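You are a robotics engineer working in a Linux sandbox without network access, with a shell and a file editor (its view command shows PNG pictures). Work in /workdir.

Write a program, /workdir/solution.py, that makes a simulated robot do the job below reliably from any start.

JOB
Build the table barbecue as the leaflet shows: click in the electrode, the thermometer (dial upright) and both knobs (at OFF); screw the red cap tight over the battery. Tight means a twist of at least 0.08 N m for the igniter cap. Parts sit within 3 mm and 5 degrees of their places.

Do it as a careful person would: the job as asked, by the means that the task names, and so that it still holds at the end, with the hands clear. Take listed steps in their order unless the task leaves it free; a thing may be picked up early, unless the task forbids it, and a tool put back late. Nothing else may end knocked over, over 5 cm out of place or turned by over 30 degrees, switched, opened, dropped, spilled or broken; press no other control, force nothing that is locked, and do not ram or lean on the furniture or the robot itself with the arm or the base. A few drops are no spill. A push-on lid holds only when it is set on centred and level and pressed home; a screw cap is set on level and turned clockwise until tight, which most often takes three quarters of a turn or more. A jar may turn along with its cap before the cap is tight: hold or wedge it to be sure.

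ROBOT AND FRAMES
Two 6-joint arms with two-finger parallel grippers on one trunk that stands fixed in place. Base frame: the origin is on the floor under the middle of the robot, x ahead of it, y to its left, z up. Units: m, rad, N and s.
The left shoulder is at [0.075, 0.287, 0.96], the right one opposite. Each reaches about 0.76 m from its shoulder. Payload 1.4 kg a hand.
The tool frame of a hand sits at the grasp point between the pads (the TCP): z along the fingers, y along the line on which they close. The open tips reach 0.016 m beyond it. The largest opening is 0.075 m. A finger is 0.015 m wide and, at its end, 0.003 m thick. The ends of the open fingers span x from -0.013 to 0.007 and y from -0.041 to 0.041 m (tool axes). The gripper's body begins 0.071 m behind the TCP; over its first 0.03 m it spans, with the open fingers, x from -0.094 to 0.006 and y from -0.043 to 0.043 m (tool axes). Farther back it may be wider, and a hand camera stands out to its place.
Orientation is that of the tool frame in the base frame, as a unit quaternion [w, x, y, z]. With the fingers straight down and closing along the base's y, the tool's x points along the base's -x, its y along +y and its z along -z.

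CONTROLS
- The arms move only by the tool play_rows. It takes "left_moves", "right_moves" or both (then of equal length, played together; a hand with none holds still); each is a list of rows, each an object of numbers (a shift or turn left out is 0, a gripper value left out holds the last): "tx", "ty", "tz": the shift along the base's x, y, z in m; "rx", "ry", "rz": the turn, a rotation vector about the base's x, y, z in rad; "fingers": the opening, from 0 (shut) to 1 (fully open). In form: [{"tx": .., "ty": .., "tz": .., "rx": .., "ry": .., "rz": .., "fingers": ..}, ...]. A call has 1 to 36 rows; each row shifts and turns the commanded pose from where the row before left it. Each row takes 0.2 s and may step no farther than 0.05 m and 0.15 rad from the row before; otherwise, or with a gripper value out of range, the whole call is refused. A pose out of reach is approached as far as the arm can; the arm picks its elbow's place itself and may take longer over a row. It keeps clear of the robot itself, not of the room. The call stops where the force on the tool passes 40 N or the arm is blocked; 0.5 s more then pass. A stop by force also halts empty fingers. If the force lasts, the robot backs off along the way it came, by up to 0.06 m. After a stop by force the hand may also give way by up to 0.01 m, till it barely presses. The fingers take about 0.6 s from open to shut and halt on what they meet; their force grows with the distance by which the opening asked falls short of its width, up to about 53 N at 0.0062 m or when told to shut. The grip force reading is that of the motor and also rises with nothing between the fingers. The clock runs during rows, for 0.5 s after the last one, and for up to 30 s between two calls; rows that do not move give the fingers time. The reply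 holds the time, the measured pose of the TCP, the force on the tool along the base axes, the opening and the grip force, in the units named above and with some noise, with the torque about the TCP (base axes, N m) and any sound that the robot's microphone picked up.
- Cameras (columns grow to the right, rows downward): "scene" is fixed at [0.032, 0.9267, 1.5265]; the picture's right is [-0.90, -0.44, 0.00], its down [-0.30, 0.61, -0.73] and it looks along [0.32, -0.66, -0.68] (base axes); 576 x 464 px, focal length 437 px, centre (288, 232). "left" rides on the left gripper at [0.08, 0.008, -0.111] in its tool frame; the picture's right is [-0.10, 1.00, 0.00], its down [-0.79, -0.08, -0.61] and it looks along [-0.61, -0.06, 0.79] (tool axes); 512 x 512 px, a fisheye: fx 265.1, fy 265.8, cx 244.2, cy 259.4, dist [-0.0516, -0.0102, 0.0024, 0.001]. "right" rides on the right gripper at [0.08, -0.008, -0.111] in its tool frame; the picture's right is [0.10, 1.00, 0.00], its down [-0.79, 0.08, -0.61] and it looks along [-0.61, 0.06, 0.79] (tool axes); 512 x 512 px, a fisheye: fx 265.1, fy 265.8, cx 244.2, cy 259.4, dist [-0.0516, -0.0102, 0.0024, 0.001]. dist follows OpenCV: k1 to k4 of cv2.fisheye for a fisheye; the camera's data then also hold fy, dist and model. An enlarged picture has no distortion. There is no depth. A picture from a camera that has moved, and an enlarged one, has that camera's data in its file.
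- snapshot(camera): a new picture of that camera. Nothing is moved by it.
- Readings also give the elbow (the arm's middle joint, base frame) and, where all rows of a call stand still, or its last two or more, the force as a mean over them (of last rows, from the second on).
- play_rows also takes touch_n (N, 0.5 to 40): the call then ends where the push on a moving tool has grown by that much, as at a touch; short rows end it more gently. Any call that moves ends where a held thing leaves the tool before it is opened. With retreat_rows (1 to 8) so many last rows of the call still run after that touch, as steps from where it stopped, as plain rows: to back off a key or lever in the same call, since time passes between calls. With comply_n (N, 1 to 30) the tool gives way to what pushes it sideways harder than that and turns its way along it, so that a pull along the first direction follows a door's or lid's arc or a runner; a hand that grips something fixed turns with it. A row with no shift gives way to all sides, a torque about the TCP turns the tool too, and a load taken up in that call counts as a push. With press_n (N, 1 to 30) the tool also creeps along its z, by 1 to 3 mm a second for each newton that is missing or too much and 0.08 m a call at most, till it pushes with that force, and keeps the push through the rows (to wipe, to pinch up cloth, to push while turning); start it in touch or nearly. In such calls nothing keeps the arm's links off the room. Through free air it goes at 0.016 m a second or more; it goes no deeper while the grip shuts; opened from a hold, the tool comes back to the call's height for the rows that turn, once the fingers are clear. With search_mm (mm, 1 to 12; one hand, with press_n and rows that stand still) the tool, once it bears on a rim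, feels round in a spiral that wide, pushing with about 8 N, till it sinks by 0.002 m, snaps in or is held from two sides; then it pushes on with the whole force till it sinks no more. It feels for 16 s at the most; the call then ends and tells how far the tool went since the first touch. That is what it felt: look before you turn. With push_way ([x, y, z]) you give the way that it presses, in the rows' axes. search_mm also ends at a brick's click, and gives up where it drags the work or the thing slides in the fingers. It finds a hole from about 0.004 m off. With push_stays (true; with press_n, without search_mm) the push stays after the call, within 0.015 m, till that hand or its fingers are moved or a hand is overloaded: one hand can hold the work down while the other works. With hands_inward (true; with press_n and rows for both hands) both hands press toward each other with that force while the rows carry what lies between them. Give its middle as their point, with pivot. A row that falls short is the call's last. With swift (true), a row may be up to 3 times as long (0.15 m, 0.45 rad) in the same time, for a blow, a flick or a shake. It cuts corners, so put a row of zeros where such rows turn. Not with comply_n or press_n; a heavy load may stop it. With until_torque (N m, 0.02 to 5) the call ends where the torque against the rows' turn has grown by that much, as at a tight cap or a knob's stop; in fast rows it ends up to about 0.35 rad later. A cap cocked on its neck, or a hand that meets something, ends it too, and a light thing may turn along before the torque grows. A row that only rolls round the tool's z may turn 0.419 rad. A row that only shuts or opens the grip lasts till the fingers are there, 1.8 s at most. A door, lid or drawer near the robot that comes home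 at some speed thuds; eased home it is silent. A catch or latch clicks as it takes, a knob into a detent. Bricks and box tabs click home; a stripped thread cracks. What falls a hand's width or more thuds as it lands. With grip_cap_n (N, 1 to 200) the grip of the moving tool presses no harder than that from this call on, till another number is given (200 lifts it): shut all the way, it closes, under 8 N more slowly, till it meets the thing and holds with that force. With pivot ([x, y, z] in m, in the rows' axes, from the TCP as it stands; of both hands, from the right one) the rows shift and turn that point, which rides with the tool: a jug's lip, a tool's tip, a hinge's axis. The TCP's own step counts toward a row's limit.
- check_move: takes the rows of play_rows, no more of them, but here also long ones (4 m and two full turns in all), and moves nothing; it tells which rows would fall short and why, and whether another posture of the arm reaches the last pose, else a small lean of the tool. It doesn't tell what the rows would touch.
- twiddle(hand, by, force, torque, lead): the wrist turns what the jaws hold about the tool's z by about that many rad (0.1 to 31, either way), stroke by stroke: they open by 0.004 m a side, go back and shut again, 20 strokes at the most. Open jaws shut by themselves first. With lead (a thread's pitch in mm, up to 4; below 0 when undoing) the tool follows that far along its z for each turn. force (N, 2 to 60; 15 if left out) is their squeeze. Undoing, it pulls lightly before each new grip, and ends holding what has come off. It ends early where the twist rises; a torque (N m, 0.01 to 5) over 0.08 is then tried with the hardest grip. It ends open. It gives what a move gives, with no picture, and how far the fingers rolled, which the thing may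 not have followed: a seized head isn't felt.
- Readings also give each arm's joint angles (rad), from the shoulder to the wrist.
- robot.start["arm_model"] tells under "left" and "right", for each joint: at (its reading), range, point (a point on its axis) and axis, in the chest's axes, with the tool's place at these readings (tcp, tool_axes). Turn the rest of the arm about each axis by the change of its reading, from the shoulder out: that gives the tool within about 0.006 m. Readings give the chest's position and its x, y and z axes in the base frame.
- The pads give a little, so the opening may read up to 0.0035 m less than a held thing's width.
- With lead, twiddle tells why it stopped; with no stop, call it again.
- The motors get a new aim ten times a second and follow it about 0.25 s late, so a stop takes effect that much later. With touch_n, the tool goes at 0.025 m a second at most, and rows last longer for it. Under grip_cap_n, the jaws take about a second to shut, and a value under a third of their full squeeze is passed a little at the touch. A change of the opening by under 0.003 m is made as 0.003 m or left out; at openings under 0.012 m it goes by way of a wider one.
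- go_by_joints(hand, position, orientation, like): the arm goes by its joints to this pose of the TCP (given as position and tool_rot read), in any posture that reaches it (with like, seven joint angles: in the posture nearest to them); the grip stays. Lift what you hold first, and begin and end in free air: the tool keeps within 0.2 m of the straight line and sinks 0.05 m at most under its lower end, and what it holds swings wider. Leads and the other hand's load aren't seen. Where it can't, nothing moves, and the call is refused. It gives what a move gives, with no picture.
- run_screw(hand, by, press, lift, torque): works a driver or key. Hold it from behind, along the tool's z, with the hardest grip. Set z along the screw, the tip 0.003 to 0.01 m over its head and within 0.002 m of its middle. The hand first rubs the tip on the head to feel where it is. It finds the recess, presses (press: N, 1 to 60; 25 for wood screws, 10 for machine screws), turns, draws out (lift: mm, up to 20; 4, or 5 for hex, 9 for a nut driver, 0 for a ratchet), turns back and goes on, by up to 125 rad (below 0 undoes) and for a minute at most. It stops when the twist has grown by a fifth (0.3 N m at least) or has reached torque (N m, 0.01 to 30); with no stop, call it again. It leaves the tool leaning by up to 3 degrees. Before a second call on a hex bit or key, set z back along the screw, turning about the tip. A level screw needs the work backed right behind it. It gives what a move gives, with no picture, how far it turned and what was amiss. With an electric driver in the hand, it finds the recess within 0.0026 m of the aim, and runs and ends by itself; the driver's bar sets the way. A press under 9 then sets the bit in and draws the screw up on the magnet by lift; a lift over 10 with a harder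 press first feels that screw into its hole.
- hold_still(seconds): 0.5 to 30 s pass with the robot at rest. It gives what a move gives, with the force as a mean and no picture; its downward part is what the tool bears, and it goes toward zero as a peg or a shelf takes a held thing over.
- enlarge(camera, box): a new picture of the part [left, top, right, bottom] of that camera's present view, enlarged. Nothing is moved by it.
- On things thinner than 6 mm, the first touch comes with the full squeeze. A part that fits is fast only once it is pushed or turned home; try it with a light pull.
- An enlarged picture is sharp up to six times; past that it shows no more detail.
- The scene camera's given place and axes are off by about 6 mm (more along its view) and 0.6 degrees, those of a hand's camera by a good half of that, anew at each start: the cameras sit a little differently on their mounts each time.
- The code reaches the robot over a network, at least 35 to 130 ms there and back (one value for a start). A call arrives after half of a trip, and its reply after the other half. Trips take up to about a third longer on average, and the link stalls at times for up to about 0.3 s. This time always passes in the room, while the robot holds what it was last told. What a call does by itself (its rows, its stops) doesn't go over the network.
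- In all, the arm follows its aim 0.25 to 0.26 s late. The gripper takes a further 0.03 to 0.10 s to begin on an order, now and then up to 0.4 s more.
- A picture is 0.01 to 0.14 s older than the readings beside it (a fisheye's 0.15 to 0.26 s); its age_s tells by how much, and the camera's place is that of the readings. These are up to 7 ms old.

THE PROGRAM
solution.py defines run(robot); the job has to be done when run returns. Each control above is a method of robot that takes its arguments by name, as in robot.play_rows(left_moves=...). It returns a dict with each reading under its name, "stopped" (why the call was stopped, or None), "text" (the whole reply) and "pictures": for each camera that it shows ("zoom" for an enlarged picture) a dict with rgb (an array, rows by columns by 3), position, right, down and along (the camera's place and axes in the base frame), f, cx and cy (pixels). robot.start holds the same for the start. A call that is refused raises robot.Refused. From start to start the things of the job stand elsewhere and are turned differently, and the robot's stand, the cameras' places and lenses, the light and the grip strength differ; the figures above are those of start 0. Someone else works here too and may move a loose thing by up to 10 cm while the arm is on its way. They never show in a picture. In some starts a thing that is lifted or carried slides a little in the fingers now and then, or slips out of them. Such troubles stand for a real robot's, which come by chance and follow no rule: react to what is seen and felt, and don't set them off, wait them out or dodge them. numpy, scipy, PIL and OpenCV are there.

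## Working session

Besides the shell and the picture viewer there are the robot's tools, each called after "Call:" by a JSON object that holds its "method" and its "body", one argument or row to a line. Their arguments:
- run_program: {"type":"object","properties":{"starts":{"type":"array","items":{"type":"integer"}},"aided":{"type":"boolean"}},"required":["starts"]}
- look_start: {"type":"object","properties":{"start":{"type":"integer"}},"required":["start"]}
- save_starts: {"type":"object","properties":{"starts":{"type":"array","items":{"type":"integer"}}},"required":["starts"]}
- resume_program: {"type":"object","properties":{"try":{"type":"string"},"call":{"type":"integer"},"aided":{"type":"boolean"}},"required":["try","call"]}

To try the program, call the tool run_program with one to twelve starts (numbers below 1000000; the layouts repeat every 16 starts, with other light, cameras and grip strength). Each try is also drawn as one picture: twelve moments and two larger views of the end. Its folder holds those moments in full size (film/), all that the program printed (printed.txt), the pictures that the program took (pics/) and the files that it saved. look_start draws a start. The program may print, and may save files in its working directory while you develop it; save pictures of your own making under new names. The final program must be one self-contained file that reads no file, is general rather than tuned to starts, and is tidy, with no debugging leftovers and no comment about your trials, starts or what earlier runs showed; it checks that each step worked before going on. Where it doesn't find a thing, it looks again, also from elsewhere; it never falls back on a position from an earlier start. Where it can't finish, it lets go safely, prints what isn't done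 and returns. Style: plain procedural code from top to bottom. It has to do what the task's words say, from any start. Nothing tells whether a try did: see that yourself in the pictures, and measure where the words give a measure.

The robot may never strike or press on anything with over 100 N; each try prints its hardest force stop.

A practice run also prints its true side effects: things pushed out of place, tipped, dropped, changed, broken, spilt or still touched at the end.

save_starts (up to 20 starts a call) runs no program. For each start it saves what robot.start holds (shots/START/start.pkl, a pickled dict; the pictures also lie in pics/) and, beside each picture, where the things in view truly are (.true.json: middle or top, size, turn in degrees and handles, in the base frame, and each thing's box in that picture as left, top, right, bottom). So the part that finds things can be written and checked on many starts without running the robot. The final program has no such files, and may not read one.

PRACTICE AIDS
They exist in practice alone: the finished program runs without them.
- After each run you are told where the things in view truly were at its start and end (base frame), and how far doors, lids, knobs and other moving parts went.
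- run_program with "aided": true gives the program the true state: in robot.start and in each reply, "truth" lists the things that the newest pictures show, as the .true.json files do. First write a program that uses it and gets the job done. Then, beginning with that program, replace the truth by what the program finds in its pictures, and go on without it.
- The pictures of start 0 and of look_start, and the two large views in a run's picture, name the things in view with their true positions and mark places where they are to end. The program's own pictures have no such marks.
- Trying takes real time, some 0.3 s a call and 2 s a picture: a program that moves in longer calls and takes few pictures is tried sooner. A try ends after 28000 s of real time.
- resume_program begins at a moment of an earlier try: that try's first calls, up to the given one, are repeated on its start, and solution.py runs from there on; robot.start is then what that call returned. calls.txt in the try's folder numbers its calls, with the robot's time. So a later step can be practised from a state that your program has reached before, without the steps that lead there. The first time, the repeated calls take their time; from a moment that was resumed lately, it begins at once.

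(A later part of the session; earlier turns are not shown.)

```bash
cd /workdir; cat src/a_base.py src/c_models.py
```

```text
"""Builds the table barbecue with two soft arms, guided by the hand cameras."""
import functools
import itertools

import cv2
import numpy as np
from scipy.spatial import ConvexHull, cKDTree
from scipy.spatial.transform import Rotation

cv2.setNumThreads(1)
MM = 0.001
DEG = np.pi / 180
UP = np.array([0.0, 0.0, 1.0])

# ---------------------------------------------------------------- poses


def rot_x(a):
    c, s = np.cos(a), np.sin(a)
    return np.array([[1, 0, 0], [0, c, -s], [0, s, c]])


def rot_y(a):
    c, s = np.cos(a), np.sin(a)
    return np.array([[c, 0, s], [0, 1, 0], [-s, 0, c]])


def rot_z(a):
    c, s = np.cos(a), np.sin(a)
    return np.array([[c, -s, 0], [s, c, 0], [0, 0, 1]])


def rot(vector):
    return cv2.Rodrigues(np.asarray(vector, float))[0]


def rotvec(R):
    return Rotation.from_matrix(R).as_rotvec()


def pose(R=np.eye(3), p=(0, 0, 0)):
    T = np.eye(4)
    T[:3, :3] = R
    T[:3, 3] = p
    return T


def shift(x, y, z):
    return pose(p=(x, y, z))


def spin(a):
    return pose(rot_z(a))


def raised(T, height):
    return shift(0, 0, height) @ T


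def inverse(T):
    return np.linalg.inv(T)


def carry(T, points):
    """Points moved by a pose, or by each of a stack of poses."""
    moved = np.atleast_2d(points) @ np.swapaxes(T[..., :3, :3], -1, -2) + T[..., None, :3, 3]
    return moved if np.ndim(points) > 1 else moved[..., 0, :]


def nudge(T, step):
    """T shifted by step[:3] and turned by step[3:] about its origin, both in the outer axes."""
    return pose(rot(step[3:]) @ T[:3, :3], T[:3, 3] + step[:3])


def step_to(A, B):
    """The step for which nudge(A, step) is B."""
    return np.r_[B[:3, 3] - A[:3, 3], rotvec(B[:3, :3] @ A[:3, :3].T)]


def skew(v):
    return np.array([[0, -v[2], v[1]], [v[2], 0, -v[0]], [-v[1], v[0], 0]])


def norm(v):
    return np.linalg.norm(v, axis=-1)


def unit(v):
    return v / (norm(v)[..., None] + 1e-12)


def wrap(a):
    return (a + np.pi) % (2 * np.pi) - np.pi


def yaw_of(T):
    return np.arctan2(T[1, 0] - T[0, 1], T[0, 0] + T[1, 1])


def tilt_of(T):
    return np.arccos(np.clip(T[..., 2, 2], -1, 1))


def pointing(yaw, pitch=0.0):
    """The tool's axes with the fingers down and the camera at the back of this heading, tipped ahead by pitch."""
    return rot_z(yaw) @ rot_y(-pitch) @ np.diag([-1.0, 1.0, -1.0])


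# ---------------------------------------------------------------- the hand's shape, in the tool's axes

# z, then the edges in x, then the inner and the outer face beyond half the opening
FINGER = [(-65, -89.3, 6, 4.1, 23.4), (-55, -81.2, 6.1, 3.5, 24.9), (-40, -54.2, 6.2, 2.6, 18.9),
          (-25, -39.1, 6.3, 1.6, 12.5), (-12, -28.1, 6.4, 0.8, 7.3), (0, -17.4, 6.5, 0.5, 5.25), (14, -4, 6.5, 0.1, 3),
          (16, -3, 4.5, 0, 2.2)]
WIDEST = 0.075
WRIST_PIECES = [block(-44, 0, 50, 43, -101, -66, "hand"), lathe([(31, -215), (31, -101)], "hand", -44, sides=8),
                block(35, 0, 50, 8, -138, -124, "hand"), block(90, 0, 16, 22, -142, -106, "hand")]


def finger_pieces(gap, first=0, last=len(FINGER)):
    rings = np.array([[(b, o, z), (a, o, z), (a, i, z), (b, i, z)] for z, a, b, i, o in FINGER[first:last]], float)
    rings[..., 1] += gap / MM / 2
    return [loft(rings, "hand"), loft(rings[:, ::-1] * (1, -1, 1), "hand")]


@functools.cache
def hand_shape(gap):
    fingers = finger_pieces(gap, 0, 3) + finger_pieces(gap, 2, 5) + finger_pieces(gap, 4)
    body = shell(fingers + WRIST_PIECES, 18)
    body["dots"] = np.vstack([body["dots"][body["dots"][:, 2] < -0.03], shell(fingers[2:], 7)["dots"]])
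    return dict(mesh=solid(finger_pieces(gap) + WRIST_PIECES[:2]), shell=body,
                hull=body["dots"][ConvexHull(body["dots"]).vertices])


def hand_at(gap):
    return hand_shape(round(float(min(gap, WIDEST)) * 2, 3) / 2)


# ---------------------------------------------------------------- the things, each upright on z = 0


def tube(profile, paint, height, sides=16):
    return turned(lathe(profile, paint, sides=sides), rot_x(-np.pi / 2), (0, 0, height))


def firebox_pieces():
    """The panel is at -y; the origin lies under the middle of the box."""
    body = loft([outline(125.5, 81.4, 27, 10.4), outline(130.5, 86, 104, 12.4), outline(136, 91, 104, 16.4),
                 outline(136, 91, 108, 16.4), outline(130, 85, 108, 10.4), outline(130, 85, 115, 10.4),
                 outline(126, 81.1, 118, 6.4), outline(126, 81.1, 97.5, 6.4), outline(120, 75, 97.5, 1),
                 outline(120, 75, 29.5, 1)], ["green"] * 6 + ["grey"] * 3)
    walls = [block(0, 0, 126, 82, 0, 29.5, "green")]
    fittings = [block(0, -121.8, 125, 30.2, 46, 95, "green"),
                lathe([(10.7, 95), (10.7, 99.8), (7.3, 99.8), (7.3, 95)], "black", 0, -122, sides=16),
                lathe([(5.9, 29.5), (5.9, 39.3)], "steel", -52, 0, sides=16),
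                lathe([(2, 39.3), (2, 47), (1, 49)], "brass", -52, 0, sides=10)]
    for s in (-1, 1):
        walls += [loft([outline(3, 82, 29.5, 0, s * 123), outline(5.2, 86, 97.5, 0, s * 125.2)], "green"),
                  block(0, s * 80.5, 126, 5.5, 29.5, 97.5, "green"),
                  block(s * 128, 0, 2, 85, 97.5, 118, "green"), block(0, s * 83, 130, 2, 97.5, 118, "green"),
                  block(s * 131, 0, 5, 91, 103, 108, "green"), block(0, s * 86, 136, 5, 103, 108, "green")]
        fittings += [lathe([(2.6, 95), (2.6, 106.7), (1.4, 109.2)], "brass", s * 80, -122, sides=12),
                     lathe([(3.3, 41), (3.3, 48.6), (2.1, 51.6)], "brass", s * 80, -57, sides=12),
                     lathe([(2.25, 41), (2.25, 49.2), (1.1, 51.7)], "steel", s * 80, 57, sides=8),
                     block(0, s * 72.4, 120, 3.3, 68.6, 68.7, "steel")]
        for e in (-1, 1):
            fittings += [block(s * 80, e * 57.1, 10.8, 8.9, 29.5, 41, "grey"),
                         block(s * 25.9, 1.1 + e * 53.9, 6.4, 1.25, 29.5, 37.6, "steel"),
                         block(s * 31.1, 1.1 + e * 48.7, 1.25, 6.4, 29.5, 37.6, "steel")]
            fittings += [prism([(e * x, 81.4), (e * x - 3, 77.4), (e * x - 3, 68.7), (e * x + 3, 68.7), (e * x + 3, 77.4)],
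                               s * 72.4 - 3.3, s * 72.4 + 3.3, "steel") for x in (29.1, 50.9, 109.1)]
    return [body] + fittings, walls + fittings


def stand_pieces():
    foot = block(0, 0, 66.7, 215, 0, 89, "beech")
    leaflet = turned(block(0, 0, 1.5, 205, 0, 292.4, "paper"), rot_y(0.286), (-67, 0, 90))
    behind = prism([(-72, 0), (66, 0), (66, 375), (12, 375), (-72, 90)], -217, 217, "beech")
    return [foot, leaflet], [behind]


def rack_pieces():
    wood = block(0, 0, 25, 55, 0, 24, "beech")
    return [wood] + [lathe([(r, 24), (r, 24.1)], "black", 0, y, sides=12) for r, y in ((2.5, -29), (7, 31))], [wood]


def electrode_pieces():
    return ([lathe([(5.7, 0), (6.2, 0.6), (6.2, 20.8), (3, 23.9)], "white", sides=20),
             lathe([(1, 23.9), (1, 28.9)], "grey", sides=6)],
            [lathe([(6.4, 0), (6.4, 21), (1, 29)], "white", sides=12)])


def cup_pieces():
    def bowl(inset, floor, radius, angles):
        return [outline(28 - inset - radius * (1 - np.sin(a)), 49.8 - inset - radius * (1 - np.sin(a)),
                        floor + radius * (1 - np.cos(a)), 7.2 - inset - radius * (1 - np.sin(a))) for a in angles]

    bends = np.radians([0, 22, 45, 67, 90])
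    rim = [outline(28 - inset, 49.8 - inset, 22.6, 7.2 - inset) for inset in (0, 0.7)]
    return ([loft(bowl(0, 0, 5, bends) + rim + bowl(0.7, 1, 4, bends[::-1]), "steel")],
            [block(0, 0, 28, 49.8, 0, 22.6, "steel")])


def burner_pieces():
    """The brass end is at -y."""
    rings = [lathe([(9.7, 0), (9.7, 1.7), (inner, 1.7), (inner, 0)], "steel", 0, y, True, 16)
             for inner, y in ((4.6, -57), (3.1, 57))]
    body = tube([(6.1, -48), (8.2, -45.6), (8.9, -44.2), (8.9, -27.3), (8.2, -27.2), (8.2, 45.6), (6.1, 48)],
                ["brown", "brass", "brass", "brass", "brown", "brown"], 13)
    return (rings + [block(0, 0, 9.95, 48.6, 0, 3.5, "brown"), body],
            [block(0, 0, 10, 48.5, 0, 22, "brown"), block(0, 0, 9.7, 66.7, 0, 3, "steel")])


def tent_pieces():
    roof = [(0, 22), (-25, 9.6), (-25, 0), (-22.5, 0), (-22.5, 7), (0, 18.5), (22.5, 7), (22.5, 0), (25, 0), (25, 9.6)]
    points, faces, paint = prism(roof, -74, 74, "brown")
    ends = np.array([(0, 1, 4, 5), (1, 2, 3, 4), (5, 6, 9, 0), (6, 7, 8, 9)])
    faces = np.vstack([faces[:10], ends[:, ::-1], ends + 10])
    return [(points, faces, paint[:1] * len(faces))], [prism(roof[:3] + roof[-2:], -74, 74, "brown")]


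def grate_pieces():
    ends = [block(0, s * 76.3, 62, 3.2, 0, 13, "iron") for s in (-1, 1)]
    bars = [block(x, 0, 2.4, 73.1, 0.8, 12.8, "iron") for x in (-59.7, -48.4, -37, -11.4, 0, 11.4, 37, 48.4, 59.7)]
    top_lit = [PAINT_NUMBER["shade"]] * 5 + [PAINT_NUMBER["iron"]]
    shadows = [block(x, 0, 12, 75, 0.9, 1, "iron") for x in (-48.4, 0, 48.4)]
    groups = [block(x, 0, 13.8, 73.1, 0, 13, "iron") for x in (-48.4, 0, 48.4)]
    return [(points, faces, top_lit) for points, faces, _ in ends + bars] + shadows, ends + groups


def knob_pieces():
    """The white mark points along +y."""
    return ([lathe([(18, 0), (18, 4.5), (14.6, 5.5), (15, 21.9)], "black", sides=32),
             block(0, 7, 1.8, 6.1, 23.6, 23.7, "white")], [lathe([(18, 0), (18, 24)], "black", sides=12)])


def battery_pieces():
    return ([lathe([(7.1, 0), (7.1, 33.6), (7.1, 48.5)], ["blue", "steel"]),
             lathe([(2.75, 48.5), (2.75, 50.2)], "steel", sides=12)], [lathe([(7.3, 0), (7.3, 50)], "blue", sides=12)])


def cap_pieces():
    return [lathe([(14.7, 1.5), (14.7, 21.3)], "red", sides=32)], [lathe([(15.3, 0), (15.3, 24)], "red", sides=12)]


def hood_pieces():
    """The thermometer's hole is at -y."""
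    bends = np.radians([0, 15, 30, 45, 60, 72, 82, 89.9])
    dome = loft([outline(100.4 + 34.1 * np.cos(t) ** 0.8, 54.4 + 34.8 * np.cos(t) ** 0.8, 63.4 * np.sin(t) ** 0.9, 9 + 12 * t)
                 for t in bends], "green")
    grommet = lathe([(12.2, 63.4), (12.2, 67.7), (11.4, 68.8), (5, 68.8), (2.8, 66.5), (2.79, 66.5)],
                    ["green", "steel", "steel", "steel", "black"], 0, -38)
    handle = turned(prism([p[:2] for p in outline(9.8, 7.6, 0, 2, 12.4, 97.8)], -60.3, 60.3, "wood"), rot_z(np.pi / 2))
    posts = [lathe([(5, 63.4), (5, 90.2)], "steel", s * 48, 12.4, sides=12) for s in (-1, 1)]
    rough = loft([outline(135, 89.5, 0), outline(133, 88, 25), outline(122, 76, 54), outline(108, 62, 64)], "green")
    return [dome, grommet, handle] + posts, [rough, block(0, -38, 12, 12, 63, 69, "steel"), block(0, 12.4, 60.5, 10, 90, 106, "wood")] + posts


def thermometer_pieces():
    """The top of the dial is at +y."""
    arc = [(r * np.cos(a), r * np.sin(a)) for r, way in ((16.15, 1), (13.85, -1)) for a in np.linspace(0.79, 1.49, 4)[::way]]
    return ([lathe([(0.5, -0.8), (2.55, 3.2), (2.55, 24.25)], "steel", sides=12),
             lathe([(20, 24.25), (20, 34.25), (18.6, 36), (16.9, 36), (16.89, 36)], ["steel"] * 3 + ["black"], sides=32),
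             turned(block(7.6, 0, 6.1, 0.6, 36, 36.1, "red"), rot_z(-2.4)),
             lathe([(1.5, 36), (1.5, 36.15)], "white", sides=8),
             loft([[(x, y, z) for x, y in arc] for z in (36, 36.05)], "lime")],
            [lathe([(2.5, 0), (2.5, 24)], "steel", sides=6), lathe([(20.3, 24), (20.3, 36)], "steel", sides=16)])


def pad_middle(pitch, overlap):
    """The point of the pad that lies this far over the lowest point of a finger that is tipped by pitch."""
    x, z = np.meshgrid(np.arange(-14, 7, 0.2), np.arange(-10, 16.1, 0.2))
    levels, back, front = np.array(FINGER)[:, :3].T
    pad = np.stack([x, 0 * x, z], -1)[(x >= np.interp(z, levels, back)) & (x <= np.interp(z, levels, front))]
    heights = pad @ pointing(0, pitch)[2]
    return pad[abs(heights - heights.min() - overlap) < 0.2].mean(0) * MM


def grips(points, yaws, pitches, overlap, width, tilt=0, roll=0, price=0):
    """Ways to hold a thing by these points as it lies tilted by tilt; the fingertips pass the point by overlap."""
    ways = []
    for pitch in pitches:
        pad = pad_middle(pitch * DEG, overlap)
        for (point, extra), yaw in itertools.product(points, yaws):
            R = rot_y(-tilt * DEG) @ rot_x(roll * DEG) @ pointing(yaw * DEG, pitch * DEG)
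            point = np.array(point) * MM
            ways.append((pose(R, point - R @ pad), point, width * MM, price + extra + (pitch / 50) ** 2))
    return ways


def kind(pieces, turns=1, rests=(np.eye(4),)):
    """turns is the order of its symmetry about z; rests are the poses in which it can lie on the table."""
    return dict(mesh=solid(pieces[0]), shell=shell(pieces[1]), turns=turns, rests=rests, echoes=[])


def part(pieces, turns, ways, slack, squeeze, rests=(np.eye(4),)):
    """A thing to be handled: the ways to hold it, how much wider the fingers open, and their force."""
    facts = kind(pieces, turns, rests)
    tools, points, widths, costs = map(np.array, zip(*ways))
    return dict(facts, tools=tools, points=points, widths=widths, costs=costs, slack=slack * MM, squeeze=squeeze,
                shunned=np.zeros((2, len(costs))))


def lying(tilt, height, middle=0):
    return raised(pose(rot_y(tilt * DEG)), height * MM) @ shift(0, 0, -middle * MM)


def along(reach, height, price, count=5):
    return [((0, y, height), price * (y / reach) ** 2) for y in np.linspace(-reach, reach, count)]


ROUND = 24
LEANS, AROUND, ALONG, ACROSS = range(-40, 51, 5), range(0, 360, 15), (0, 180), (90, 270)
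KINDS = {}


def describe_kinds():
    upright = np.eye(4)
    dial = [((0, 0, 30), 0)]
    handle = [((x, 12.4, 98), (x / 15) ** 2) for x in (-10, 0, 10)]
    KINDS.update(
        firebox=kind(firebox_pieces()), stand=kind(stand_pieces()), rack=kind(rack_pieces()),
        electrode=part(electrode_pieces(), ROUND, grips([((0, 0, 14), 0)], [0], LEANS, 7, 12)
                       + grips([((0, 0, 12), 0)], ALONG, LEANS, 4.6, 12, 90), 12, 30, (upright, lying(90, 6, 12))),
        cup=part(cup_pieces(), 2, grips(along(24, 16, 0.5), [90], LEANS, 8, 55)
                 + grips([((0, 48.5, 16), 0)], ALONG, LEANS, 6, 1, price=2), 14, 6),
        burner=part(burner_pieces(), 1, grips(along(22, 4.8, 0.6), ACROSS, LEANS, 3.6, 19.8), 14, 30),
        tent=part(tent_pieces(), 2, grips(along(60, 6, 3.2, 9), [90], LEANS, 4.8, 50), 14, 25),
        grate=part(grate_pieces(), 2, grips(along(10, 8, 1) + [((x, 0, 8), 3) for x in (-48.4, 48.4)], [90], LEANS, 6.5, 27.6),
                   15, 50),
        knob=part(knob_pieces(), 1, grips([((0, 0, 16), 0)], AROUND, range(-40, 41, 10), 7, 30), 14, 50),
        battery=part(battery_pieces(), ROUND, grips([((0, 0, 44), 0)], [0], LEANS, 5.5, 14)
                     + grips([((0, 0, 30), 0)], ALONG, LEANS, 5.5, 14, 90), 16, 25, (upright, lying(90, 7, 25))),
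        cap=part(cap_pieces(), ROUND, grips([((0, 0, 16), 0)], [0], LEANS, 8, 30), 14, 20),
        hood=part(hood_pieces(), 1, grips(handle, ALONG, range(-60, 61, 5), 12, 19.6)
                  + grips(handle, ALONG, LEANS, 12, 24, roll=40, price=1), 20, 50),
        thermometer=part(thermometer_pieces(), ROUND, grips(dial, [0], range(-60, 76, 5), 6, 40)
                         + grips(dial, ALONG, range(-25, 16, 5), 7, 40, 90, price=1)
                         + grips(dial, [0], LEANS, 4.8, 40, 180), 14, 30,
                         (lying(52, 0.9), lying(90, 20, 30), lying(180, 36))))
    KINDS["grate"]["echoes"] = [shift(s * x, s * y, 0) for x, y in MM * np.array([(48.4, 0), (11.4, 0), (4.8, 0), (0, 6.4)])
                                for s in (1, -1)]
    KINDS["tent"]["echoes"] = [shift(0, y * MM, 0) for y in (-18, -9, 9, 18)]
```

```bash
cd /workdir; cat src/b_mesh.py src/d_fit.py src/e_arm.py
```

```text
# ---------------------------------------------------------------- meshes (given in mm)

PAINTS = {"table": (140, 142, 140), "green": (62, 104, 76), "grey": (125, 130, 135), "steel": (135, 133, 128),
          "brass": (150, 115, 35), "black": (35, 36, 38), "iron": (50, 50, 52), "shade": (8, 8, 8),
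          "white": (215, 215, 205),
          "red": (165, 45, 42), "blue": (30, 60, 125), "brown": (95, 82, 64), "wood": (110, 78, 60),
          "beech": (185, 140, 85), "hand": (58, 60, 64), "lime": (70, 150, 80), "paper": (215, 215, 205)}
PAINT_NUMBER = {name: i for i, name in enumerate(PAINTS)}


def tones(rgb):
    """Lightness and two tints on a log scale, so that steps do not depend on exposure or colour cast."""
    v = np.log(np.asarray(rgb, np.float32) + 14)
    r, g, b = v[..., 0], v[..., 1], v[..., 2]
    return np.stack([(r + g + b) / 3, 2 * (r - g), 2 * (b - (r + g) / 2)], -1)


PAINT_TONES = tones(list(PAINTS.values()))


def loft(rings, paint, closed=False):
    """Skin over anticlockwise outlines; paint names one colour, or one for each band."""
    rings = np.asarray(rings, float)
    count, k = rings.shape[:2]
    bands = count if closed else count - 1
    paints = [paint] * bands if isinstance(paint, str) else paint
    faces = [(i * k + j, i * k + (j + 1) % k, (i + 1) % count * k + (j + 1) % k, (i + 1) % count * k + j)
             for i in range(bands) for j in range(k)]
    colours = [paints[i] for i in range(bands) for _ in range(k)]
    if not closed:
        for j in range((k - 1) // 2):
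            quad = (j, j + 1, k - 2 - j, k - 1 - j)
            faces += [quad[::-1], tuple((count - 1) * k + q for q in quad)]
            colours += [paints[0], paints[-1]]
    return rings.reshape(-1, 3), np.array(faces), [PAINT_NUMBER[c] for c in colours]


def lathe(profile, paint, x=0, y=0, closed=False, sides=24):
    a = np.arange(sides) * 2 * np.pi / sides
    return loft([np.c_[x + r * np.cos(a), y + r * np.sin(a), np.full(sides, z)] for r, z in profile], paint, closed)


def outline(hx, hy, z, radius=0, x=0, y=0):
    """A rectangle with these half sizes, with round corners if it has a radius."""
    turns = np.linspace(0, np.pi / 2, 5) if radius else [0]
    return [(x + sx * (hx - radius) + radius * np.cos(a + k * np.pi / 2),
             y + sy * (hy - radius) + radius * np.sin(a + k * np.pi / 2), z)
            for k, (sx, sy) in enumerate([(1, 1), (-1, 1), (-1, -1), (1, -1)]) for a in turns]


def block(x, y, hx, hy, z0, z1, paint):
    return loft([outline(hx, hy, z0, 0, x, y), outline(hx, hy, z1, 0, x, y)], paint)


def prism(section, y0, y1, paint):
    """An anticlockwise (x, z) section drawn out along y."""
    return loft([[(x, y, z) for x, z in section] for y in (y1, y0)], paint)


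def turned(piece, R, offset=(0, 0, 0)):
    return piece[0] @ R.T + offset, piece[1], piece[2]


def solid(pieces):
    """One mesh in metres, with its edges; an edge is marked where the surface folds or changes colour."""
    starts = np.cumsum([0] + [len(p[0]) for p in pieces])
    points = np.vstack([p[0] for p in pieces]) * MM
    faces = np.vstack([p[1] + s for p, s in zip(pieces, starts)])
    paint = np.concatenate([p[2] for p in pieces])
    corners = points[faces]
    normals = unit(np.cross(corners[:, 2] - corners[:, 0], corners[:, 3] - corners[:, 1]))
    sides = {}
    for f, quad in enumerate(faces.tolist()):
        for a, b in zip(quad, quad[1:] + quad[:1]):
            if a != b:
                sides.setdefault((min(a, b), max(a, b)), []).append(f)
    edges = np.array([(a, b, f[0], f[-1]) for (a, b), f in sides.items()])
    f, g = edges[:, 2], edges[:, 3]
    marked = ((normals[f] * normals[g]).sum(1) < 0.85) | (paint[f] != paint[g])
    return dict(points=points, faces=faces, paint=paint, normals=normals, edges=edges, marked=marked)


def shell(pieces, spacing=8):
    """Convex pieces for keeping clear: the planes of each, and dots along their edges."""
    planes = [np.unique(ConvexHull(points * MM).equations.round(5), axis=0) for points, _, _ in pieces]
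    dots = [np.linspace(points[a], points[b], 2 + int(norm(points[a] - points[b]) / spacing))
            for points, faces, _ in pieces for quad in faces for a, b in zip(quad, np.roll(quad, 1)) if a < b]
    dots = np.vstack(dots) * MM
    kept = np.unique(np.rint(dots / (0.3 * spacing * MM)), axis=0, return_index=True)[1]
    return dict(planes=np.vstack(planes).astype(np.float32), starts=np.cumsum([0] + [len(p) for p in planes[:-1]]),
                dots=dots[kept], low=dots.min(0), high=dots.max(0))


def clearance(points, bodies, enough=0.03):
    """The least distance, up to enough, of each set of points (..., n, 3) from bodies given as (shell, pose)."""
    flat = points.reshape(-1, 3).astype(np.float32)
    least = np.full(len(flat), enough, np.float32)
    for body, T in bodies:
        corners = carry(T, np.stack(np.meshgrid(*zip(body["low"], body["high"])), -1).reshape(-1, 3))
        near, back = np.arange(len(flat)), inverse(T).astype(np.float32)
        for k in (2, 1, 0):
            column = flat[near, k]
            near = near[(column < corners[:, k].max() + enough) & (column > corners[:, k].min() - enough)]
        for first in range(0, len(near), 4000):
            some = near[first:first + 4000]
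            heights = body["planes"][:, :3] @ carry(back, flat[some]).T + body["planes"][:, 3:]
            least[some] = np.minimum(least[some], np.maximum.reduceat(heights, body["starts"]).min(0))
    return least.reshape(points.shape[:-1]).min(-1)


# ---------------------------------------------------------------- fitting meshes to pictures


def project(lens, X):
    """Pixels of points that are given in the camera's axes."""
    if "dist" not in lens:
        return X[..., :2] / np.maximum(X[..., 2:], 1e-4) * lens["f"] + (lens["cx"], lens["cy"])
    r = np.hypot(X[..., 0], X[..., 1]) + 1e-12
    t = np.arctan2(r, X[..., 2])
    bent = t * np.polyval(list(lens["dist"])[::-1] + [1], t * t)
    return X[..., :2] * (bent / r)[..., None] * (lens["f"], lens["fy"]) + (lens["cx"], lens["cy"])


def rays(lens, pixels):
    """Unit directions, in the camera's axes, of these pixels."""
    v = (np.asarray(pixels, float) - (lens["cx"], lens["cy"])) / (lens["f"], lens.get("fy", lens["f"]))
    if "dist" not in lens:
        return unit(np.concatenate([v, np.ones_like(v[..., :1])], -1))
    bent = norm(v) + 1e-12
    t = bent
    for _ in range(8):
        t = bent / np.polyval(list(lens["dist"])[::-1] + [1], np.minimum(t * t, 2))
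    return np.concatenate([v * (np.sin(t) / bent)[..., None], np.cos(t)[..., None]], -1)


def in_picture(lens, pixels, border=4):
    height, width = lens["rgb"].shape[:2]
    inside = ((pixels > border) & (pixels < (width - border, height - border))).all(-1)
    if "dist" in lens:
        inside &= norm(pixels - (lens["cx"], lens["cy"])) < 1.0 * lens["f"] - border
    return inside


def sample(image, pixels):
    at = (pixels - 0.5).astype(np.float32)
    return cv2.remap(image, at[..., 0], at[..., 1], cv2.INTER_LINEAR, borderMode=cv2.BORDER_REPLICATE)


def first_hits(directions, bodies):
    """Distance, paint, normal and body number of what each ray meets first; bodies are (mesh, pose in the camera)."""
    count = len(directions)
    depth, paint, normal, body = np.full(count, 9.0), np.zeros(count, int), np.zeros((count, 3)), np.full(count, -1)
    d = directions.astype(np.float32)
    for number, (mesh, T) in enumerate(bodies):
        points = carry(T, mesh["points"])
        middle = (points.max(0) + points.min(0)) / 2
        ratio = norm(points - middle).max() / norm(middle)
        near = np.flatnonzero(d @ unit(middle) > (np.sqrt(1 - ratio ** 2) if ratio < 1 else -1))
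        if not len(near):
            continue
        normals = mesh["normals"] @ T[:3, :3].T
        corners = points[mesh["faces"]]
        offset = (normals * corners[:, 0]).sum(1)
        front = np.flatnonzero(offset < 0)
        corners = unit(corners[front])
        centre = unit(corners.sum(1))
        spread = (corners * centre[:, None]).sum(2).min(1)
        ray, face = np.nonzero(d[near] @ centre.T.astype(np.float32) > (spread - 1e-6).astype(np.float32))
        ray = near[ray]
        walls = np.cross(corners, np.roll(corners, -1, 1))
        inside = (np.einsum("ij,ikj->ik", directions[ray], walls[face]) <= 1e-12).all(1)
        ray, face = ray[inside], front[face[inside]]
        far = offset[face] / np.minimum((directions[ray] * normals[face]).sum(1), -1e-9)
        order = np.argsort(-far)
        order = order[far[order] < depth[ray[order]]]
        ray, face = ray[order], face[order]
        depth[ray], paint[ray], normal[ray], body[ray] = far[order], mesh["paint"][face], normals[face], number
    return depth, paint, normal, body


def edge_points(lens, mesh, T, others, spacing):
    """Points on the visible edges of a mesh at pose T in the camera, with the step in tone expected across them."""
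    X = carry(T, mesh["points"])
    facing = ((mesh["normals"] @ T[:3, :3].T) * X[mesh["faces"][:, 0]]).sum(1) < 0
    a, b, f, g = mesh["edges"].T
    edge = np.flatnonzero((facing[f] != facing[g]) | (mesh["marked"] & facing[f]))
    A, B = X[a[edge]], X[b[edge]]
    length = np.r_[0, np.cumsum(norm(unit(A) - unit(B)) * lens["f"])]
    at = np.arange(spacing / 2, length[-1], spacing)
    k = np.searchsorted(length, at) - 1
    share = (at - length[k]) / (length[k + 1] - length[k])
    P = A[k] + share[:, None] * (B[k] - A[k])
    pixel = project(lens, P)
    keep = in_picture(lens, pixel) & (P[:, 2] > 0.01)
    k, share, P, pixel = k[keep], share[keep], P[keep], pixel[keep]
    along = unit(project(lens, P + 1e-4 * unit(B[k] - A[k])) - pixel)
    across = along[:, ::-1] * (-1, 1)
    directions = np.vstack([unit(P), rays(lens, pixel - 1.2 * across), rays(lens, pixel + 1.2 * across)])
    depth, paint, normal, body = (np.split(v, 3) for v in first_hits(directions, [(mesh, T)] + others))
    far = norm(P)
    seen = depth[0] > far - 0.6 * MM
    for side in (1, 2):
        seen &= (body[side] <= 0) | (depth[side] > far - 3 * MM)
    seen &= (paint[1] != paint[2]) | ((normal[1] * normal[2]).sum(1) < 0.9) | (abs(depth[1] - depth[2]) > 3 * MM)
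    step = PAINT_TONES[paint[2]] - PAINT_TONES[paint[1]]
    step[:, 0] = np.sign(step[:, 0]) * np.maximum(abs(step[:, 0]) - 0.45, 0)
    runs = abs((B - A)[k][seen] @ T[:3, :3]).argmax(1)
    return dict(P=P[seen], pixel=pixel[seen], across=across[seen], step=step[seen], edge=edge[k][seen],
                share=share[seen], rarity=(np.bincount(runs)[runs] + 0.06 * len(runs)) ** -0.6)


def picture_tones(lens):
    if "tones" not in lens:
        lens["tones"] = tones(cv2.GaussianBlur(lens["rgb"].astype(np.float32), (0, 0), 0.7))
    return lens["tones"]


def nearby_edges(lens, points, reach, most):
    """Offsets (px) and strengths (0 to 1) of the picture's best edges across each point."""
    offsets = np.arange(-reach - 1.5, reach + 2)
    across = points["across"][:, None]
    line = points["pixel"][:, None] + offsets[None, :, None] * across
    profile = sum(sample(picture_tones(lens), line + k * across[..., ::-1] * (1, -1)) for k in (-2, 0, 2)) / 3
    slope = np.diff(profile, axis=1)
    size = norm(points["step"])
    signed = np.maximum((slope * unit(points["step"])[:, None]).sum(2), 0)
    answer = np.where(size[:, None] > 0.3, signed, norm(slope))
    left, mid, right = answer[:, :-2], answer[:, 1:-1], answer[:, 2:]
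    peak = (mid > left) & (mid >= right) & in_picture(lens, line[:, 1:-2], 2)
    place = np.arange(-reach, reach + 1) + 0.5 * (right - left) / np.maximum(2 * mid - left - right, 1e-6)
    faint = (0.016 + 0.045 * np.minimum(size, 1))[:, None]
    strength = peak * mid ** 2 / (mid ** 2 + faint ** 2) * (0.6 + 0.4 * mid / (mid.max(1, keepdims=True) + 1e-9))
    best = np.argsort(-strength, 1)[:, :most]
    return np.take_along_axis(place, best, 1), np.take_along_axis(strength, best, 1)


def pixel_motion(lens, points, C, origin):
    """How each point moves across its edge (px) for a step of the body about origin; C is the camera's pose."""
    P = points["P"]
    pull = np.stack([((project(lens, P + 1e-5 * e) - points["pixel"]) * points["across"]).sum(1)
                     for e in np.eye(3)], 1) / 1e-5 @ C[:3, :3].T
    return np.hstack([pull, np.cross(carry(C, P) - origin, pull)])


def coarse_search(J, place, strength, rarity):
    """The shift, in units of the prior, at which most points meet an edge: a narrowing random search."""
    pick = np.random.default_rng(0)
    if len(J) > 260:
        some = pick.choice(len(J), 260, replace=False, p=rarity / rarity.sum())
        J, place, strength = J[some], place[some], strength[some]
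    span = int(abs(place[strength > 0]).max(initial=1)) + 4
    grid = np.arange(-span, span + 0.5, 0.5)
    mean, root, best = np.zeros(J.shape[1]), np.eye(J.shape[1]), np.zeros(J.shape[1])
    for _ in range(7):
        width = max(1.2, 0.2 * np.median(norm(J @ root)))
        table = (strength[..., None] * np.exp(-0.5 * ((grid - place[..., None]) / width) ** 2)).max(1)
        tries = np.vstack([best, mean + pick.standard_normal((500, len(mean))) @ root.T])
        cell = np.clip(np.rint((tries @ J.T + span) * 2), 0, len(grid) - 1).astype(int)
        score = table[np.arange(len(J)), cell].mean(1) - 0.004 * (tries ** 2).sum(1)
        elite = tries[np.argsort(-score)[:30]]
        best, mean = elite[0], elite.mean(0)
        root = np.linalg.cholesky(1.3 * np.cov(elite.T).reshape(len(mean), -1) + 0.08 * root @ root.T)
    return best


def fit(lens, C, mesh, start, spread, others, rounds=4):
    """Fits a mesh to a picture taken from C, while others, given as (mesh, pose), may hide it.

    The columns of spread are the steps from start that are as likely as one standard deviation; all rounds but the
    last two search that far. The result holds the pose, the information that the picture gave about it, the share of
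    edge points that found an edge and their number."""
    back, T, z = inverse(C), start, np.zeros(spread.shape[1])
    others = [(other_mesh, back @ S) for other_mesh, S in others]
    result = dict(T=T, info=np.zeros((6, 6)), pull=np.zeros(6), score=0.0, count=0)
    for turn in range(rounds):
        wide = turn < rounds - 2
        scale = lens["f"] / norm((back @ T)[:3, 3])
        size = norm(np.ptp(mesh["points"], axis=0)) * scale
        grain = max(1, 0.12 * MM * scale + 0.0005 * size)
        points = edge_points(lens, mesh, back @ T, others, np.clip(size / (25 if wide else 50), 2, 9))
        if len(points["P"]) < 6:
            return dict(result, score=0.0, count=0)
        J = pixel_motion(lens, points, C, T[:3, 3]) / grain
        A = J @ spread
        reach = np.percentile(norm(A), 80) * (2.6 if turn == 0 else 1)
        place, strength = nearby_edges(lens, points, int(np.clip(reach * wide, 5, 50) * grain), 7 if wide else 4)
        place = place / grain
        weight = min(1.0, 120 / len(J)) / 0.7 ** 2
        dz = coarse_search(A * 0.4 ** turn, place, strength, points["rarity"]) * 0.4 ** turn if wide else 0 * z
        for width in (2.0, 1.5, 1.2, 1.0, 1.0, 1.0):
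            miss = place - (A @ dz)[:, None]
            match = strength * np.exp(-0.5 * (miss / width) ** 2)
            best = match.argmax(1)[:, None]
            w, aim = np.take_along_axis(match, best, 1)[:, 0], np.take_along_axis(place, best, 1)[:, 0]
            dz = np.linalg.solve(A.T * w @ A * weight + np.eye(len(z)), A.T @ (w * aim) * weight - z)
        z = z + dz
        T = nudge(start, spread @ z)
        result = dict(T=T, info=J.T * w @ J * weight, pull=J.T @ (w * (aim - A @ dz)) * weight,
                      score=np.average(w, weights=points["rarity"]), count=len(w))
    return result


# ---------------------------------------------------------------- the arms

HANDS = ("left", "right")
FRICTION = np.array([0.11, 0.27, 0.08, 0.5, 0.42, 0.45]) * DEG
ARMS = {hand: dict(errors=np.zeros(18), heading=np.zeros(6), flank=np.zeros(6), lag=np.zeros(6), friction=FRICTION)
        for hand in HANDS}
ZEROS, SAG, SLOP, FOOT = slice(0, 6), slice(6, 9), slice(9, 15), slice(15, 18)
SIDE = {"left": -1.0, "right": 1.0}
JOINT_LOW = np.array([-2.583, -1.536, 0.035, -1.536, 0.035, -2.059])
JOINT_HIGH = np.array([3.019, 2.059, 3.054, 1.536, 3.107, 2.059])
SHOULDER, UPPER_ARM, FOREARM, WRIST = 0.02, 0.264, np.array([-0.06, 0, 0.245]), 0.074
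WRIST_TO_TCP = np.array([0.044, 0, 0.1663])
FOREARM_OUTLINE = [(-112, 35), (-112, 18), (-75, -8), (-40, -35), (0, -40), (-25, 90), (-30, 180), (-22, 245), (-60, 282),
                   (-102, 262), (-104, 215), (-92, 175), (-92, 110), (-100, 60), (-112, 35)]
FOREARM_DOTS = MM * np.array([(x, y, z) for a, b in itertools.pairwise(np.array(FOREARM_OUTLINE))
                              for x, z in np.linspace(a, b, 1 + int(norm(a - b) / 22), False) for y in (-35, 0, 35)])


def other(hand):
    return HANDS[hand == "left"]


def arm_base(hand):
    return np.array([0.06, -0.3 * SIDE[hand], 0.96]) + ARMS[hand]["errors"][FOOT]


def arm_chain(hand, q):
    """A point on each joint's axis, the axes and the tool's pose."""
    s = SIDE[hand]
    R1 = rot_z(s * q[0])
    R4 = R1 @ rot_y(q[1] + q[2] + q[3])
    R5 = R4 @ rot_x(s * q[4])
    R = R5 @ rot_y(q[5]) @ [[1, 0, 0], [0, 0, s], [0, -s, 0]]
    points = np.cumsum([arm_base(hand), R1[:, 0] * SHOULDER, (R1 @ rot_y(q[1]))[:, 2] * UPPER_ARM,
                        R1 @ rot_y(q[1] + q[2]) @ FOREARM, R4[:, 2] * WRIST, np.zeros(3)], 0)
    axes = np.array([s * UP, R1[:, 1], R1[:, 1], R1[:, 1], s * R4[:, 0], R5[:, 1]])
    return points, axes, pose(R, points[5] + R @ WRIST_TO_TCP)


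def forward(hand, q):
    return arm_chain(hand, q)[2]


def joint_motion(hand, q, point):
    """The step of a point of the tool (in the base frame) for a turn of each joint."""
    points, axes, _ = arm_chain(hand, q)
    return np.vstack([np.cross(axes, point - points).T, axes.T])


def joints_for(hand, T):
    """Joint angles (elbow up) for one tool pose or a stack of them; NaN where the arm is too short."""
    s = SIDE[hand]
    R = T[..., :3, :3]
    w = T[..., :3, 3] - R @ WRIST_TO_TCP - arm_base(hand)
    swing = np.arctan2(w[..., 1], w[..., 0])
    c, n = np.cos(swing)[..., None], np.sin(swing)[..., None]
    outward, sideways = c * R[..., 0, :] + n * R[..., 1, :], c * R[..., 1, :] - n * R[..., 0, :]
    q5 = np.arccos(np.clip(s * sideways[..., 2], -1, 1))
    q6 = np.arctan2(s * sideways[..., 0], sideways[..., 1])
    pitch = np.arctan2(outward[..., 2], R[..., 2, 2]) % (2 * np.pi)
    r = np.hypot(w[..., 0], w[..., 1]) - SHOULDER - WRIST * np.sin(pitch)
    u = w[..., 2] - WRIST * np.cos(pitch)
    fore = norm(FOREARM)
    cosine = (r * r + u * u - UPPER_ARM ** 2 - fore ** 2) / (2 * UPPER_ARM * fore)
    bend = np.arccos(np.where(abs(cosine) < 1, cosine, np.nan))
    q2 = np.arctan2(r, u) - np.arctan2(fore * np.sin(bend), UPPER_ARM + fore * np.cos(bend))
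    q3 = bend + np.arctan2(-FOREARM[0], FOREARM[2])
    return np.stack([s * swing, q2, q3, pitch - q2 - q3, q5, q6], -1)


def forearm_points(hand, q):
    """Dots on the forearm and on the beak of its elbow, for one posture or a stack of them."""
    x, y, z = FOREARM_DOTS.T
    upper, fore, swing = q[..., 1:2], q[..., 1:2] + q[..., 2:3], SIDE[hand] * q[..., :1]
    out = SHOULDER + UPPER_ARM * np.sin(upper) + x * np.cos(fore) + z * np.sin(fore)
    up = UPPER_ARM * np.cos(upper) + z * np.cos(fore) - x * np.sin(fore)
    return arm_base(hand) + np.stack([out * np.cos(swing) - y * np.sin(swing), out * np.sin(swing) + y * np.cos(swing), up], -1)


def joint_room(q):
    """How far (rad) a posture is from the nearest joint stop and from a straight elbow."""
    room = np.minimum(np.minimum(q - JOINT_LOW, JOINT_HIGH - q).min(-1), (q[..., 2] - 0.5) / 2)
    return np.where(np.isnan(room), -1, room)
```

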